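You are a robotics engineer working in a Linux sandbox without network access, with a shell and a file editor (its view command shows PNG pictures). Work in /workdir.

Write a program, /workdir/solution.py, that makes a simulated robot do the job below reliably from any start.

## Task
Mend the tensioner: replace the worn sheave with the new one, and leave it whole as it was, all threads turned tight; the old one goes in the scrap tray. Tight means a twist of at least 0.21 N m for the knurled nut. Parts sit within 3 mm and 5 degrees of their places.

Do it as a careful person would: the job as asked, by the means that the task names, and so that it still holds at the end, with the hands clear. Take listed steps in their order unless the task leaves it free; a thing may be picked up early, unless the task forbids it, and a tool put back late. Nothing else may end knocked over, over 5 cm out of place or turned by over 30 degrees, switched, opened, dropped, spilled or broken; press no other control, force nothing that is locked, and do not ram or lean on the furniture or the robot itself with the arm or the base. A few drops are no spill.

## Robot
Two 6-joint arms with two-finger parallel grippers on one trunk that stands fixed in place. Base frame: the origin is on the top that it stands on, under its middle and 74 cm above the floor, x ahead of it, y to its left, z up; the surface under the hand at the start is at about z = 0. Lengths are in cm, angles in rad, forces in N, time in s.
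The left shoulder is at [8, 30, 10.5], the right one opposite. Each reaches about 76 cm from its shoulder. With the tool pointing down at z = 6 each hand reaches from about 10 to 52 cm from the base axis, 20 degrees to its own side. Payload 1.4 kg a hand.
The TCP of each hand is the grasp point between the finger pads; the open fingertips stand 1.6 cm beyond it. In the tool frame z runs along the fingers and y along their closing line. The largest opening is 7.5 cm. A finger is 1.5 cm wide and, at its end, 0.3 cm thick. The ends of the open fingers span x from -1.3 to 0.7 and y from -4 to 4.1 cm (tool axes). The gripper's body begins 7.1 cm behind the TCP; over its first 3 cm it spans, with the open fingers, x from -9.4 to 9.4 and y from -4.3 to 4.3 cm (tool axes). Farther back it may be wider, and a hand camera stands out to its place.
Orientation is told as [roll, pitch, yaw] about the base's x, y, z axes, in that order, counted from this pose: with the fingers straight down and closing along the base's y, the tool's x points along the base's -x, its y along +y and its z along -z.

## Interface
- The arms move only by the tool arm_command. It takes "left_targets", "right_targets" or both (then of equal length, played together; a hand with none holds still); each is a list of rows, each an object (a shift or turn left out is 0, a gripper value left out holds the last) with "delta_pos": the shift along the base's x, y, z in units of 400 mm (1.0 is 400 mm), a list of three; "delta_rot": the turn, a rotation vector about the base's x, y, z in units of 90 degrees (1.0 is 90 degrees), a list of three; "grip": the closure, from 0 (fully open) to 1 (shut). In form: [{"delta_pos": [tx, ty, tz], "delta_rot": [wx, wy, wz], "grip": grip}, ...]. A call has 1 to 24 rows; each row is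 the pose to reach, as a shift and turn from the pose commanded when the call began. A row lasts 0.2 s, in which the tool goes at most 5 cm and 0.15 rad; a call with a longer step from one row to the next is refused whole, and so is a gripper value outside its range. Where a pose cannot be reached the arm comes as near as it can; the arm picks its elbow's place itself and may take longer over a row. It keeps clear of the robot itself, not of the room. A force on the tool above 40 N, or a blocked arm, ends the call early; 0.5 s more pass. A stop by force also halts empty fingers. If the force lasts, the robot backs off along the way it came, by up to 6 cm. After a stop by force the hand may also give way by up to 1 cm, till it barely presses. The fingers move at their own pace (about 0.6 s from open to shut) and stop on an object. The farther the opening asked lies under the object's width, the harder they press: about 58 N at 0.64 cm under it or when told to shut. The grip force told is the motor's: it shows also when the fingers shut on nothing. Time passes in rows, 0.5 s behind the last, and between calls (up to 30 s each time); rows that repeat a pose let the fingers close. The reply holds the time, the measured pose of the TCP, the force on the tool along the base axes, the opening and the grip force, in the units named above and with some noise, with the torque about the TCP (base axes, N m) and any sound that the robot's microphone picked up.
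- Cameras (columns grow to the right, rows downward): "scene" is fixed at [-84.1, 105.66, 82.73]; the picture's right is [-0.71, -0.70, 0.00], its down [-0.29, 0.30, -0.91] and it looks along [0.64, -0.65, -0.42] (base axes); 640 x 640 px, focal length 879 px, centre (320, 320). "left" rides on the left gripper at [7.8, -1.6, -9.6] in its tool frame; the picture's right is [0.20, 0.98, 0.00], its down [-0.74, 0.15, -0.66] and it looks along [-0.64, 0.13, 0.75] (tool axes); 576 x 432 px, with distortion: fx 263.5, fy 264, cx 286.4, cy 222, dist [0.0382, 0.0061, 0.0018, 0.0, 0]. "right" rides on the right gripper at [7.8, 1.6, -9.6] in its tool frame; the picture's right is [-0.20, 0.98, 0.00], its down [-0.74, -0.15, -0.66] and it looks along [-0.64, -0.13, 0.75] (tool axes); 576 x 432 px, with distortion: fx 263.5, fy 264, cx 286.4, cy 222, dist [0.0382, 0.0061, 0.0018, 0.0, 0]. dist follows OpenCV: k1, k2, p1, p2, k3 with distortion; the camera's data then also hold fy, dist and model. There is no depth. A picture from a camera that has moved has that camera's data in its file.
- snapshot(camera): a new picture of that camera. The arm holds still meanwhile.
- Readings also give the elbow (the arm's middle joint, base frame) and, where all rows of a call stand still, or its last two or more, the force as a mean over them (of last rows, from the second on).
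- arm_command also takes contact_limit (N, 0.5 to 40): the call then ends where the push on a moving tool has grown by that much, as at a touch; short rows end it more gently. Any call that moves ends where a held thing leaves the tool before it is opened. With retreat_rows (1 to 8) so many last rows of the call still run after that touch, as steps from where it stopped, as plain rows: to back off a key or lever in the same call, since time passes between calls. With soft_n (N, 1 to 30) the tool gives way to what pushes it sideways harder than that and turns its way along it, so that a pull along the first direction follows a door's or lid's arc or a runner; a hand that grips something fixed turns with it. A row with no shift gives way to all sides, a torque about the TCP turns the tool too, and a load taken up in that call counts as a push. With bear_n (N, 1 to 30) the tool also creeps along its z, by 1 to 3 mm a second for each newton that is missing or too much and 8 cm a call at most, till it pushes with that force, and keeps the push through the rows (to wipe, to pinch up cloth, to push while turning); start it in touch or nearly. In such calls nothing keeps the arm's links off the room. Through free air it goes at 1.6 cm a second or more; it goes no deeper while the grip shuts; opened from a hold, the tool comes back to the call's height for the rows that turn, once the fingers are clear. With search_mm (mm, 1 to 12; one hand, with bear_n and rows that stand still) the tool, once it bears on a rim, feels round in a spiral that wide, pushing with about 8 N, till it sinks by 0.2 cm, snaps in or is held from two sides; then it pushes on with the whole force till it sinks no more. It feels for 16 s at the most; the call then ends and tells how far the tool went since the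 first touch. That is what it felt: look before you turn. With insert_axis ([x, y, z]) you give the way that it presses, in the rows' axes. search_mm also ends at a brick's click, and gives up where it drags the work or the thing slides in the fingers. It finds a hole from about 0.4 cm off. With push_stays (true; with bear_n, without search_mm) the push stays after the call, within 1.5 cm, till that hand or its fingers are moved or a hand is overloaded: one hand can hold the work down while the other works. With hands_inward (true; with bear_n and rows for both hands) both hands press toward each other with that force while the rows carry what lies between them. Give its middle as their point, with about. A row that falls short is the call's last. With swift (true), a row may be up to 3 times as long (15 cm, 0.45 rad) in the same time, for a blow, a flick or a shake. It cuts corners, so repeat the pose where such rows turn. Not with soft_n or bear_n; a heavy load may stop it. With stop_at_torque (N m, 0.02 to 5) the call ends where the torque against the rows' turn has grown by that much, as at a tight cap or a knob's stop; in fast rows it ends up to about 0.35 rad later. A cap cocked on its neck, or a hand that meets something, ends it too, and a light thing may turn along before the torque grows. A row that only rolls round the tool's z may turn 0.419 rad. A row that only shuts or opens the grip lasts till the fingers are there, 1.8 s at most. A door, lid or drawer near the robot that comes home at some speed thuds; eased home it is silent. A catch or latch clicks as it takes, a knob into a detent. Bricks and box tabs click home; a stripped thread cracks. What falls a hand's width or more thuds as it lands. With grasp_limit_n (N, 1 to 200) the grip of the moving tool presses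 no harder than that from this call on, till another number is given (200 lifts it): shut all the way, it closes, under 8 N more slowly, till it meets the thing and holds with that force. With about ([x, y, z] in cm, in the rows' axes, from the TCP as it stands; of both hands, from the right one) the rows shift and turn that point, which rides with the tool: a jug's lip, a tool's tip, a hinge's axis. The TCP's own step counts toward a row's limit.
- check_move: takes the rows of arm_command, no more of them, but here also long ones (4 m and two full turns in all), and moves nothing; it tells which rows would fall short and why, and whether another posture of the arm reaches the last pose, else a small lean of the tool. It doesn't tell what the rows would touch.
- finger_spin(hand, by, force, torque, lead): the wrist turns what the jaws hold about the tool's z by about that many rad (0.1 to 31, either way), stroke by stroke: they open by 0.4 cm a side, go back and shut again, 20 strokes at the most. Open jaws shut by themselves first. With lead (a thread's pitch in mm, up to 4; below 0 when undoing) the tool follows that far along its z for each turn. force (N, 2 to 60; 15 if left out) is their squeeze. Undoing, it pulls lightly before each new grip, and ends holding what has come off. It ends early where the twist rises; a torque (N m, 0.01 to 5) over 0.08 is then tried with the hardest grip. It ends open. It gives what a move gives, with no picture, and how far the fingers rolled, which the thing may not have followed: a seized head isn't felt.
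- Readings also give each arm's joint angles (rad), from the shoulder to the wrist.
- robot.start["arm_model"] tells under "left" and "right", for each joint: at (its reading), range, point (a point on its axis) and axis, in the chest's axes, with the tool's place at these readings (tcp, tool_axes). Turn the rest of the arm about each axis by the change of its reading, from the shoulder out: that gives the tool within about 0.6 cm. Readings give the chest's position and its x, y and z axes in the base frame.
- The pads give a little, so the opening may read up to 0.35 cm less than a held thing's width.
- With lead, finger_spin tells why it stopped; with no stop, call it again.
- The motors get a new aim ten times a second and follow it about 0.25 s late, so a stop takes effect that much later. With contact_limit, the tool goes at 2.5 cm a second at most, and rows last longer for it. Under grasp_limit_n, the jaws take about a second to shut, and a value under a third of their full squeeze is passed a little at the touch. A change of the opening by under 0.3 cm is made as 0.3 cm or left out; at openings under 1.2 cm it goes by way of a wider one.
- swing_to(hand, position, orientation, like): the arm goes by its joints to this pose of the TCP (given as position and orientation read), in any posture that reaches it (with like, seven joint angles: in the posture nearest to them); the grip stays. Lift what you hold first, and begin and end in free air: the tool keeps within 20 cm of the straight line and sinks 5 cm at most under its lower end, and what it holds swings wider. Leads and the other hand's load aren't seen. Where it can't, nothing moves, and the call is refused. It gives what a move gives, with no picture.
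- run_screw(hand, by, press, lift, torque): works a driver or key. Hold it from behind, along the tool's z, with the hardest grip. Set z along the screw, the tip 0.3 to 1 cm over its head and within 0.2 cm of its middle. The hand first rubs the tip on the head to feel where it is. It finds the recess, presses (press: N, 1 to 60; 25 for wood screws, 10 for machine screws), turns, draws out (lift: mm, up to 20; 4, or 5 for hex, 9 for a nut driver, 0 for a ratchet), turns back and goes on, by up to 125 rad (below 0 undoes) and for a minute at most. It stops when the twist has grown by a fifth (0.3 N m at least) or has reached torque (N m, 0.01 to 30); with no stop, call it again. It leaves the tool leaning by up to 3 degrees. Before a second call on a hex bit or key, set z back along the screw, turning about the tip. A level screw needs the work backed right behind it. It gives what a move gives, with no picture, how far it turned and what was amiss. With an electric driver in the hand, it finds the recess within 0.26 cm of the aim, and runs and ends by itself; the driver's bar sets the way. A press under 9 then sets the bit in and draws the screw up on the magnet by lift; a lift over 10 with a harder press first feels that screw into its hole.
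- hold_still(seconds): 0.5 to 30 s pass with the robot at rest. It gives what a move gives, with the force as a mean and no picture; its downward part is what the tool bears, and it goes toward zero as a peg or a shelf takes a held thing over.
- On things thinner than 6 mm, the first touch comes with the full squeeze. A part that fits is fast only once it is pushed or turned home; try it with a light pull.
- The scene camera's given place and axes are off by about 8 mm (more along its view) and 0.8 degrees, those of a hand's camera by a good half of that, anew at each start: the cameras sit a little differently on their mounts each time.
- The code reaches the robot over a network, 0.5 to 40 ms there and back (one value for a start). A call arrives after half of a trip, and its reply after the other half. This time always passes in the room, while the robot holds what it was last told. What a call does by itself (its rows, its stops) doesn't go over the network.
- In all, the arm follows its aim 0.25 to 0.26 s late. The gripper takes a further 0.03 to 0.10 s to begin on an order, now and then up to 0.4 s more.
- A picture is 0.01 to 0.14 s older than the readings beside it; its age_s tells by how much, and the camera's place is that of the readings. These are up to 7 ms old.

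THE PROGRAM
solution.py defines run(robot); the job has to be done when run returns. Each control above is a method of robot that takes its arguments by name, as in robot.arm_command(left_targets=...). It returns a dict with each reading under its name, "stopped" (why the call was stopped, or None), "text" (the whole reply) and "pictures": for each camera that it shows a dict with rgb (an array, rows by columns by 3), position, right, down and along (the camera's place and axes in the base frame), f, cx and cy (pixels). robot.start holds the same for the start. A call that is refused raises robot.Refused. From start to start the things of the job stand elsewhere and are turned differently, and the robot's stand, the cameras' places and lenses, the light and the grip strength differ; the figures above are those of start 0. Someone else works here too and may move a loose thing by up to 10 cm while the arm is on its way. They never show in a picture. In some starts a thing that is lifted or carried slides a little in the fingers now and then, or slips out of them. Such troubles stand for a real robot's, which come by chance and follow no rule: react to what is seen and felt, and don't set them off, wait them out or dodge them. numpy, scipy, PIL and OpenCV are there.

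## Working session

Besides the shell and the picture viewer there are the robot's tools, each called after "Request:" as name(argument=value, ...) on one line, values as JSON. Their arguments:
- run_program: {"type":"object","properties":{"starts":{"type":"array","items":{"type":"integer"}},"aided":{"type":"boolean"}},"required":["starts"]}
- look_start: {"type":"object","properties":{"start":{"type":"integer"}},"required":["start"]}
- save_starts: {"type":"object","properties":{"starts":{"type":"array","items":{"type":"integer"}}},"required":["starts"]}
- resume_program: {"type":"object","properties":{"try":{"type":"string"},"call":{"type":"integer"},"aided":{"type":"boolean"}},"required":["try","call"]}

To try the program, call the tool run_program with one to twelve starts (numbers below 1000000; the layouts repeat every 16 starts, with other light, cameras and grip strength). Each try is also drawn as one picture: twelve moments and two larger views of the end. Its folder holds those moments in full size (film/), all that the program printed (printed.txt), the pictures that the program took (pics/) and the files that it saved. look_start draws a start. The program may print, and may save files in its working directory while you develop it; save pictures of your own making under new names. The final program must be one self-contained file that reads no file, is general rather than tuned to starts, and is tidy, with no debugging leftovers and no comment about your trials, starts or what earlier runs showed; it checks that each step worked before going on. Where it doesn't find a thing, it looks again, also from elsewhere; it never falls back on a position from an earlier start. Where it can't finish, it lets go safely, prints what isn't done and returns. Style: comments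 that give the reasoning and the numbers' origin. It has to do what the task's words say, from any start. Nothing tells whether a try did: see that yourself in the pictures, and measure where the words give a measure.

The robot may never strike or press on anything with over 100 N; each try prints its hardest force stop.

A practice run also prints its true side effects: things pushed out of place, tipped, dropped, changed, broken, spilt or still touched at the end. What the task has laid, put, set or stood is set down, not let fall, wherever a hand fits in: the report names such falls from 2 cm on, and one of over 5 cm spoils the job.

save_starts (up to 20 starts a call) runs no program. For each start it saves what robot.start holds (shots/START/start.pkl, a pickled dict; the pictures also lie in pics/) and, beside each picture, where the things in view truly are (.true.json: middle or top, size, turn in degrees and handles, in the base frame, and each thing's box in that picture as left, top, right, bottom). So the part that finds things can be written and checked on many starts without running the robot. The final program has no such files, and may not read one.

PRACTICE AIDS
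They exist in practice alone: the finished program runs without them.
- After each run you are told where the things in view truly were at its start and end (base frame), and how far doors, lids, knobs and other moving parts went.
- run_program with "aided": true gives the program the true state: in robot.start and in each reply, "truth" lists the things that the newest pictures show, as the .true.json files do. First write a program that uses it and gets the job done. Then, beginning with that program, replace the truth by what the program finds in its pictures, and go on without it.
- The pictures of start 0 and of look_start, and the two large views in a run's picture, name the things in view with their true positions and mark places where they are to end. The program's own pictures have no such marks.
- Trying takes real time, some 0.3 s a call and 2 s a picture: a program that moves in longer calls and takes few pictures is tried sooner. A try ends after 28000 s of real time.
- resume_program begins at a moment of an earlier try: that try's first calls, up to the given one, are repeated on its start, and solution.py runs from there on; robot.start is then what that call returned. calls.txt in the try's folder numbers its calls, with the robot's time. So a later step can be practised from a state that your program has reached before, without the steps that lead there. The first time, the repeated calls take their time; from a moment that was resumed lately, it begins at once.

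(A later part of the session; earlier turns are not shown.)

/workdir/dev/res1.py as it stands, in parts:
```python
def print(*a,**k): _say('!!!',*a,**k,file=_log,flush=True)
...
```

```bash
cd /workdir && cmp solution.py runs/061_start70013/solution.py && cmp solution.py runs/060_start70000/solution.py && echo same; sed -n 118,470p solution.py
```

```text
same

# ---------------------------------------------------------------- colours
TABLE, BLUE, YELLOW, BROWN, RED, BRASS, BLACK, STEEL, GREY, FINGER, HOLE = range(11)
# Each material's tone (redness, yellowness, log brightness; the bench top is 0), and how much each of
# the three varies with light, shade and camera. Measured on hand camera pictures.
PAINT = np.array([
    [0, 0, -.15, .008, .014, .3],           # bench top
    [-.19, -.28, -.85, .06, .07, .33],      # base plate
    [.09, .29, -.45, .025, .07, .28],       # good sheaves
    [.10, .18, -.9, .025, .035, .28],       # worn sheave
    [.47, .24, -.95, .11, .07, .3],         # tie bar
    [.08, .2, -.55, .05, .06, .42],         # nuts
    [.01, 0, -1.55, .05, .08, .4],          # spacers
    [-.007, -.03, -.65, .018, .03, .4],     # posts, bolts and bearings
    [-.01, -.033, -.7, .01, .022, .33],     # tray
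    [.003, 0, -1.2, .02, .025, .3],         # fingers
    [.1, .24, -1.65, .06, .1, .45]])        # a nut's bore


# Between two greys, shade makes stronger edges than the outline does; so it does between steel and the bench.
TELLING = np.ones((len(PAINT), len(PAINT)), bool)      # by the material inside and outside of an outline
TELLING[BLACK:, BLACK:] = TELLING[:, FINGER] = TELLING[STEEL, TABLE] = TELLING[TABLE] = False
TELLING[BLACK, GREY] = True
np.fill_diagonal(TELLING, False)


def tone(colour):
    total = colour.sum(-1) + 0.15
    r, g, b = np.moveaxis(colour, -1, 0)
    return np.stack([(r - g) / total, ((r + g) / 2 - b) / total, np.log(total / 3.15)], -1)


def likeness(tones, material):
    paint = PAINT[material]
    off = (((tones - paint[..., :3]) / paint[..., 3:]) ** 2).sum(-1)
    return (1 + off / 5) ** -4 / paint[..., 3:].prod(-1)


# ---------------------------------------------------------------- shapes
class Solid:
    """A rigid shape, made of upright cylinders (x, y, z0, z1, radius, bore radius, material)
    and convex hulls (corners, material)."""

    def __init__(self, cylinders=(), hulls=()):
        self.cylinders = np.array(cylinders, float).reshape(-1, 7)
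        self.materials = [int(m) for m in self.cylinders[:, 6]] + [m for _, m in hulls]
        self.hulls = []
        for corners, _ in hulls:
            hull = ConvexHull(np.array(corners, float))
            planes = hull.equations
            ridges = np.array([(*np.delete(hull.simplices[i], k), i, j)
                               for i, row in enumerate(hull.neighbors) for k, j in enumerate(row)
                               if i < j and planes[i, :3] @ planes[j, :3] < 0.99999])
            self.hulls.append((np.unique(planes.round(6), axis=0), hull.points[ridges[:, :2]],
                               planes[ridges[:, 2:]]))

    @cached_property
    def skin(self):
        """Points all along its rims and ridges, at most 1 cm apart."""
        ring = np.array([(np.cos(a), np.sin(a)) for a in np.arange(0, 360, 12) * DEG])
        points = [(*((x, y) + r * c), z) for x, y, z0, z1, r, _, _ in self.cylinders for z in (z0, z1) for c in ring]
        points += [p for _, ridges, _ in self.hulls for a, b in ridges for p in np.linspace(a, b, int(norm(b - a)) + 2)]
        return np.unique(np.round(points, 2), axis=0)

    def distance(self, points):
        """How far each point lies outside, at least; bores count as filled."""
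        x, y, z0, z1, r = self.cylinders.T[:5, :, None]
        px, py, pz = points.T
        pieces = [np.maximum(np.hypot(px - x, py - y) - r, np.maximum(z0 - pz, pz - z1))]
        pieces += [(planes[:, :3] @ points.T + planes[:, 3:]).max(0)[None] for planes, _, _ in self.hulls]
        return np.concatenate(pieces).min(0)

    def hits(self, eye, rays):
        """How far along each ray each piece is met (inf: not at all)."""
        x, y, z0, z1, r, bore = self.cylinders.T[:6, :, None]
        ox, oy = eye[0] - x, eye[1] - y
        flat = rays[:, 0] ** 2 + rays[:, 1] ** 2 + 1e-12
        mid = -(ox * rays[:, 0] + oy * rays[:, 1]) / flat
        half, hollow = np.sqrt(np.maximum(mid ** 2 - (ox ** 2 + oy ** 2 - np.array([r, bore]) ** 2) / flat, 0))
        ends = (np.array([z0, z1]) - eye[2]) / (rays[:, 2] + 1e-12)
        enter = np.maximum(mid - half, ends.min(0))
        enter = [np.where(abs(enter - mid) < hollow, mid + hollow, enter)]
        leave = [np.minimum(mid + half, ends.max(0))]
        for planes, _, _ in self.hulls:
            rate = planes[:, :3] @ rays.T + 1e-12
            t = -(planes[:, :3] @ eye + planes[:, 3])[:, None] / rate
            enter.append(np.where(rate < 0, t, -np.inf).max(0)[None])
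            leave.append(np.where(rate > 0, t, np.inf).min(0)[None])
        enter, leave = np.concatenate(enter), np.concatenate(leave)
        return np.where((enter < leave) & (enter > 0), enter, np.inf)

    def outline(self, eye, pitch):
        """Rows (point, tangent, piece) on each piece's silhouette, `pitch` rad apart."""
        rows = [np.zeros((0, 7))]

        def line(a, b, piece):
            n = max(1, int(norm(b - a) / (pitch * norm((a + b) / 2 - eye))))
            s = (np.arange(n)[:, None] + 0.5) / n
            rows.append(np.c_[a + s * (b - a), np.tile(np.r_[b - a, piece], (n, 1))])

        for piece, (x, y, z0, z1, r, bore, _) in enumerate(self.cylinders):
            v = eye[:2] - (x, y)
            n = max(10, int(2 * np.pi * r / (pitch * norm(eye - (x, y, z1)))))
            a = np.arange(n) * 2 * np.pi / n
            ring = np.c_[np.cos(a), np.sin(a)]
            for z, face_seen in ((z0, eye[2] < z0), (z1, eye[2] > z1)):
                for radius, c in ((r, ring[(ring @ v > r) != face_seen]),
                                  (bore, ring[((ring @ v > bore) == face_seen) & (bore > 0)])):
                    one = np.ones(len(c))
                    rows.append(np.c_[c * radius + (x, y), z * one, -c[:, 1], c[:, 0], 0 * one, piece * one])
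            if norm(v) > r and z1 - z0 > 0.15:
                for side in (-1, 1):
                    a = np.arctan2(v[1], v[0]) + side * np.arccos(r / norm(v))
                    foot = np.array([x + r * np.cos(a), y + r * np.sin(a), z0])
                    line(foot, foot + (z1 - z0) * UP, piece)
        for piece, (_, ridges, faces) in enumerate(self.hulls, len(self.cylinders)):
            seen = faces[..., :3] @ eye + faces[..., 3] > 0
            for a, b in ridges[seen[:, 0] != seen[:, 1]]:
                line(a, b, piece)
        return np.concatenate(rows)


# ---------------------------------------------------------------- pictures
PITCH = 4       # px between the points at which an edge is measured


class View:
    """A picture with its lens; colours are taken relative to the pale bench top."""

    def __init__(self, picture):
        rgb = picture['rgb']
        self.size = np.array(rgb.shape[1::-1])
        self.focal = np.array([picture['f'], picture.get('fy', picture['f'])])
        self.centre = np.array([picture['cx'], picture['cy']])
        self.dist = np.array(picture.get('dist', np.zeros(5)), float)
        axes = np.array([picture['right'], picture['down'], picture['along']]).T
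        self.pose = frame(Rotation.from_matrix(axes).as_matrix(), picture['position'])
        some = rgb[::4, ::4].reshape(-1, 3).astype(float)
        pale = some[(np.ptp(some, axis=1) < 0.3 * some.max(1)) & (some.mean(1) > 100)]
        self.white = np.median(pale, 0) if len(pale) > 100 else np.full(3, 170.)
        self.rgb = (rgb / self.white).astype(np.float32)
        self._maps = None

    def pixels(self, points):
        """Where points, given in the camera's axes, show (OpenCV's lens model)."""
        x, y = np.moveaxis(points[..., :2] / np.maximum(points[..., 2:], 1e-3), -1, 0)
        k1, k2, p1, p2, k3 = self.dist
        r2 = x * x + y * y
        k = 1 + r2 * (k1 + r2 * (k2 + r2 * k3))
        u = x * k + 2 * p1 * x * y + p2 * (r2 + 2 * x * x)
        v = y * k + p1 * (r2 + 2 * y * y) + 2 * p2 * x * y
        return np.stack([u, v], -1) * self.focal + self.centre

    def inside(self, uv, margin=0):
        return ((uv >= margin) & (uv <= self.size - 1 - margin)).all(-1)

    def shows(self, materials, uv, rivals):
        """0 to 1: how surely the picture at uv shows the materials, and not their rivals or anything else."""
        if self._maps is None:
            tones = tone(cv2.GaussianBlur(self.rgb, (0, 0), 1))
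            self._maps = np.stack([likeness(tones, m) for m in range(len(PAINT))]).astype(np.float32)
        u, v = np.moveaxis(np.clip(uv, 0, self.size - 1).round().astype(int), -1, 0)
        like = self._maps[materials, v, u]
        return like / (like + self._maps[rivals, v, u] + 10) * self.inside(uv)


def first_hit(bodies, rays):
    """Index of the piece that each camera ray meets first; -1 for none."""
    depth = np.concatenate([solid.hits(inv(T)[:3, 3], rays @ T[:3, :3]) for solid, T in bodies])
    return np.where(np.isfinite(depth.min(0)), depth.argmin(0), -1)


def materials_of(bodies):
    """The material of each piece, and last that of the background."""
    return np.array([m for solid, _ in bodies for m in solid.materials] + [TABLE])


class Edges:
    """The points at which bodies (solid, pose in the camera) should show a change of colour."""

    def __init__(self, view, bodies, wanted, pitch=PITCH):
        focal = view.focal[0]
        first = np.cumsum([0] + [len(solid.materials) for solid, _ in bodies])
        rows = [np.zeros((0, 11))]
        for i in wanted:
            solid, T = bodies[i]
            o = solid.outline(inv(T)[:3, 3], pitch / focal)
            rows.append(np.c_[apply(T, o[:, :3]), o[:, 3:6] @ T[:3, :3].T, o[:, 6] + first[i],
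                              np.full(len(o), i), o[:, :3]])
        rows = np.concatenate(rows)
        rows = rows[(rows[:, 2] > 1) & view.inside(view.pixels(rows[:, :3]), 4)]
        materials = materials_of(bodies)
        ray = rows[:, :3] / rows[:, 2:3]
        along = rows[:, 3:5] - ray[:, :2] * rows[:, 5:6]
        out = np.c_[-along[:, 1], along[:, 0], np.zeros(len(rows))]
        out /= focal * np.linalg.norm(out, axis=1)[:, None] + 1e-12     # one pixel across the edge
        a, b = first_hit(bodies, ray - 0.05 * out), first_hit(bodies, ray + 0.05 * out)
        flip = b == rows[:, 6]
        out[flip] *= -1
        a, b = np.where(flip, b, a), np.where(flip, a, b)
        keep = np.flatnonzero((a == rows[:, 6]) & TELLING[materials[a], materials[b]])
        for piece, side in ((a, -2.5), (b, 2.5)):       # a second edge this near would blur into it
            keep = keep[materials[first_hit(bodies, ray[keep] + side * out[keep])] == materials[piece[keep]]]
        self.body, self.local = rows[keep, 7].astype(int), rows[keep, 8:]
        self.inner, self.outer = materials[a[keep]], materials[b[keep]]
        self.uv = view.pixels(ray[keep])
        normal = view.pixels(ray[keep] + out[keep]) - self.uv
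        self.normal = normal / np.linalg.norm(normal, axis=1)[:, None]

    def measure(self, view, reach):
        """Offsets (px) to the picture's edges within `reach`, and which of them were found."""
        if not len(self.uv):
            return np.zeros(0), np.zeros(0, bool)
        s = np.arange(-reach - 4, reach + 4.01, 0.5)
        uv = self.uv[:, None] + self.normal[:, None] * s[:, None]
        colours = cv2.remap(view.rgb, uv.astype(np.float32), None, cv2.INTER_LINEAR,
                            borderMode=cv2.BORDER_REPLICATE)
        tones = tone(colours)
        a, b = likeness(tones, self.inner[:, None]), likeness(tones, self.outer[:, None])
        # Outside, a colour that is neither's (the leaflet, the room) counts half.
        weight = view.inside(uv) / (a + b + 3)
        a, b = np.cumsum(a * weight, 1), np.cumsum((b + 1.5) * weight, 1)
        j, n = np.arange(8, len(s) - 8), np.arange(len(uv))
        score = np.minimum(a[:, j - 1] - a[:, j - 7], b[:, j + 6] - b[:, j]) / 6
        best = (score - 0.15 * (s[j] / reach) ** 2).argmax(1)
        # The steepest change from the one side's colour to the other's gives the fraction of a pixel.
        window = colours[n[:, None], j[best, None] + np.arange(-7, 8)]
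        step = window[:, 10:14].mean(1) - window[:, 1:5].mean(1)
        slope = cv2.GaussianBlur(((window[:, 2:] - window[:, :-2]) * step[:, None]).sum(-1), (5, 1), 1)
        peak = slope[:, 2:-2].argmax(1) + 2
        lo, mid, hi = slope[n, peak - 1], slope[n, peak], slope[n, peak + 1]
        fraction = np.clip((lo - hi) / np.minimum(2 * (lo + hi - 2 * mid), -1e-9), -1, 1)
        found = (score[n, best] > 0.4) & (mid >= np.maximum(lo, hi)) & (np.linalg.norm(step, axis=1) > 0.1)
        return s[j[best]] + (peak - 6 + fraction) / 2, found


class Body:
    """A solid in a fit. Its pose is in the base frame, or in the tool's if it is `carried`.
    `spread` (6, own axes) frees the pose; one that is not `used` only hides others."""

    def __init__(self, solid, pose, carried=False, spread=None, used=True):
        self.solid, self.pose, self.carried, self.spread, self.used = solid, pose, carried, spread, used
        self.expected = self.matched = 0

    def in_camera(self, tool, mount):
        return self.solid, inv(mount) @ (self.pose if self.carried else inv(tool) @ self.pose)


def share(bodies):
    """The share of these bodies' edges that a fit found; a few edges alone prove little."""
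    return sum(b.matched for b in bodies) / (sum(b.expected for b in bodies) + 5)


def fit(view, tool, doubt, mount, bodies, reaches, start=None):
    """Gauss-Newton fit of the tool's pose (covariance `doubt`, base axes) and of the free bodies to
    the picture's edges, sought within fewer pixels each round. Gives the pose and its covariance."""
    free = [b for b in bodies if b.spread is not None]
    priors = [tool] + [b.pose for b in free]
    axes = np.kron(np.eye(2), tool[:3, :3])
    stiff = block_diag(np.linalg.inv(axes.T @ doubt @ axes), *[np.diag(1 / b.spread ** 2) for b in free])
    wanted = [i for i, b in enumerate(bodies) if b.used]
    tool = tool if start is None else start
    for reach in reaches:
        edges = Edges(view, [b.in_camera(tool, mount) for b in bodies], wanted)
        offset, found = edges.measure(view, reach)
        seen = edges.uv + edges.normal * offset[:, None]
        fixed = ~np.array([b.carried for b in bodies])[edges.body]
        for _ in range(4):
            T = np.array([b.in_camera(tool, mount)[1] for b in bodies])[edges.body]
            P = np.einsum('nij,nj->ni', T[:, :3, :3], edges.local) + T[:, :3, 3]
            miss = ((view.pixels(P) - seen) * edges.normal).sum(1)
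            slope = np.c_[edges.normal, -(edges.normal * P[:, :2]).sum(1) / P[:, 2]] * view.focal[0] / P[:, 2:]
            g = slope @ mount[:3, :3].T
            columns = [-np.c_[g, np.cross(apply(mount, P), g)] * fixed[:, None]]
            g = np.einsum('nij,ni->nj', T[:, :3, :3], slope)
            columns += [np.c_[g, np.cross(edges.local, g)] * (edges.body == bodies.index(b))[:, None] for b in free]
            J = np.hstack(columns)
            # Neighbouring points err together, so each counts as if it were good to 1 px only.
            weight = found / (1 + (miss / (reach / 4)) ** 2)
            drift = np.concatenate([untwist(inv(a) @ b) for a, b in zip(priors, [tool] + [b.pose for b in free])])
            H = J.T @ (J * weight[:, None]) + stiff
            x = -np.linalg.solve(H, J.T @ (weight * miss) + stiff @ drift).reshape(-1, 6)
            tool = tool @ twist(x[0])
            for b, step in zip(free, x[1:]):
                b.pose = b.pose @ twist(step)
    near = found & (abs(miss) < np.where(edges.inner == GREY, 2.5, 1.2))     # px; the tray blurs into its shade
    for i, b in enumerate(bodies):
        own = edges.body == i
        b.expected, b.matched = own.sum(), (own & near).sum()
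    return tool, axes @ np.linalg.inv(H)[:6, :6] @ axes.T


def rough_turn(view, edges, reach=50):
    """The turn of the camera that lays the edges roughly between their colours."""
    if len(edges.uv) < 10:
        return np.eye(3)
    grid = np.mgrid[-reach:reach + 1:2, -reach:reach + 1:2].reshape(2, -1).T
    best = []
    for roll in np.arange(-6, 7, 3) * DEG:
        score = 1
        for side, material, rival in ((-3, edges.inner, edges.outer), (3, edges.outer, edges.inner)):
            uv = (edges.uv + side * edges.normal - view.centre) @ turn(roll * UP)[:2, :2].T + view.centre
            score = score * view.shows(material, uv + grid[:, None], rival)
        score = score.mean(1)
        best.append((score.max(), roll, *(grid[score.argmax()] / view.focal)))
    _, roll, du, dv = max(best)
    return (turn([-dv, du, 0]) @ turn(roll * UP)).T


# ---------------------------------------------------------------- searching a picture
CELL = 0.5
GROUND = np.moveaxis(np.mgrid[-8:54:CELL, -66:66:CELL], 0, -1)     # all that the hands can reach


def level(view, camera, known, z):
    """The cells of GROUND at height z: their pixels, and the material of the known body that
    their rays meet (TABLE for none)."""
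    rays = apply(inv(camera), np.dstack([GROUND, np.full(GROUND.shape[:2], z)]))
    uv = view.pixels(rays)
    shown = view.inside(uv) & (rays[..., 2] > 1) & (np.hypot(rays[..., 0], rays[..., 1]) < 1.5 * rays[..., 2])
    uv[~shown] = -1
    expected = np.full(shown.shape, TABLE)
    expected[shown] = materials_of(known)[first_hit(known, rays[shown])]
    return uv, expected


def sightings(view, camera, known, kind, z, within=True):
    """Likely poses, best first, of a thing of this kind lying on a level at height z, in the cells `within`:
    patches of its colour and size, ringed by another colour, that no known body accounts for."""
    uv, expected = level(view, camera, known, z + 0.6 * kind.height)
    evidence = np.minimum(view.shows(kind.paint, uv, expected), view.shows(kind.paint, uv, TABLE))
    evidence *= (expected != kind.paint) & (expected != FINGER)
    n = int((kind.radius + 2.5) / CELL)
    cells = np.mgrid[-n:n + 1, -n:n + 1].reshape(2, -1).T * CELL
    yaws = np.arange(0, 1 if kind.round else 180, 6) * DEG
    score = []
    for yaw in yaws:
        outside = kind.margin(cells @ turn(yaw * UP)[:2, :2]).reshape(2 * n + 1, -1)
        core, ring = outside < 0, (outside > 0.6) & (outside < 1.8)
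        score.append(cv2.filter2D(evidence, -1, core / core.sum() - ring / ring.sum(), borderType=cv2.BORDER_CONSTANT))
    score = np.array(score) * within
    for _ in range(4):
        k, *cell = np.unravel_index(score.argmax(), score.shape)
        if score.max() < 0.2:
            return
        centre = GROUND[tuple(cell)]
        yield at(*centre, z, yaws[k])
        alike = abs(wrap(yaws - yaws[k], np.pi)) < 50 * DEG
        score[alike[:, None, None] & (np.linalg.norm(GROUND - centre, axis=-1) < kind.half.min() + 1.5)] = 0


# ---------------------------------------------------------------- the parts' drawings
# All sizes were measured on the parts with the hand cameras. A part's origin is the middle of its
```

```bash
cd /workdir && grep -n -i -E "truth|open\(|pickle|DBG|debug|trial|earlier|layout|\bstarts?\b|\bruns?\b|todo|print\(" solution.py | cut -c1-170; python - <<'E'
import ast,re
s=open('/workdir/solution.py').read(); t=ast.parse(s)
names=[n.name for n in ast.walk(t) if isinstance(n,(ast.FunctionDef,ast.ClassDef))]
for n in t.body:
    if isinstance(n,ast.Assign):
        names+=[x.id for tg in n.targets for x in ast.walk(tg) if isinstance(x,ast.Name)]
    if isinstance(n,(ast.Import,ast.ImportFrom)): names+=[(a.asname or a.name) for a in n.names]
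print('unused:',[n for n in set(names) if len(re.findall(r'\b'+n+r'\b',s))<2])
E
```

```text
371:def fit(view, tool, doubt, mount, bodies, reaches, start=None):
379:    tool = tool if start is None else start
617:        start = robot.start
618:        model, chest = start['arm_model'][name], np.array(start['chest position'])
626:        self.note(start)
628:        self.view = View(start['pictures'][name])
908:        everything, start = [*bodies.values(), *arm.hand_bodies()], None
912:            start = arm.pose @ arm.mount @ frame(R) @ inv(arm.mount)
913:        return *fit(arm.view, arm.pose, doubt, arm.mount, everything, WIDE if rough else FINE, start), bodies
962:            starts = [at(x, 0, z) @ thing.pose @ frame(turn([0, swing, 0]))
964:            other = max((self.fit_alone(arm, thing, pose, 4 * IN_HAND) for pose in starts), key=lambda b: b.matched)
1083:        self.todo = ['find the tensioner and its worn sheave', 'replace the sheave']
1092:            if abs(heading) > SWEEP:        # there the robot itself may be in the way, so the next try starts nearer the open
1256:    def way(self, thing, start, goal):
1257:        """An arm, grip and stance to take the thing at `start` such that it can be put at `goal`, if one is given."""
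1259:        floor = kind.bottom(start)
1260:        for arm in self.nearest(start[:, 3], (start if goal is None else goal)[:, 3]):
1261:            for stance, grip in self.holds(arm, kind, start, goal is not None):
1506:        start, step = arm.spin(arm.pose), (8 if options else 16) * DEG
1507:        spins = np.linspace(start, end, int(abs(end - start) / step) + 2)[1:]
1548:        """Runs the held nut, which sits on the stud's end, down and tightens it. Ends with open fingers."""
1568:        raise Mishap(f'the {nut.name} does not run down')
1607:                    print('The worn sheave has fallen into the tray and is left as it lies.')
1631:                print(f'Trying again: {mishap}.')
1633:        raise Mishap(f'it did not work to {self.todo[0]}')
1651:        self.todo[0] = 'find the new sheave and the scrap tray'
1658:            self.todo = [f'put the {thing.name} {place}' for thing, place in steps]
1676:def run(robot):
1681:        print(f'Given up: {trouble}. Not done: {"; ".join(job.todo)}.')
unused: []
```

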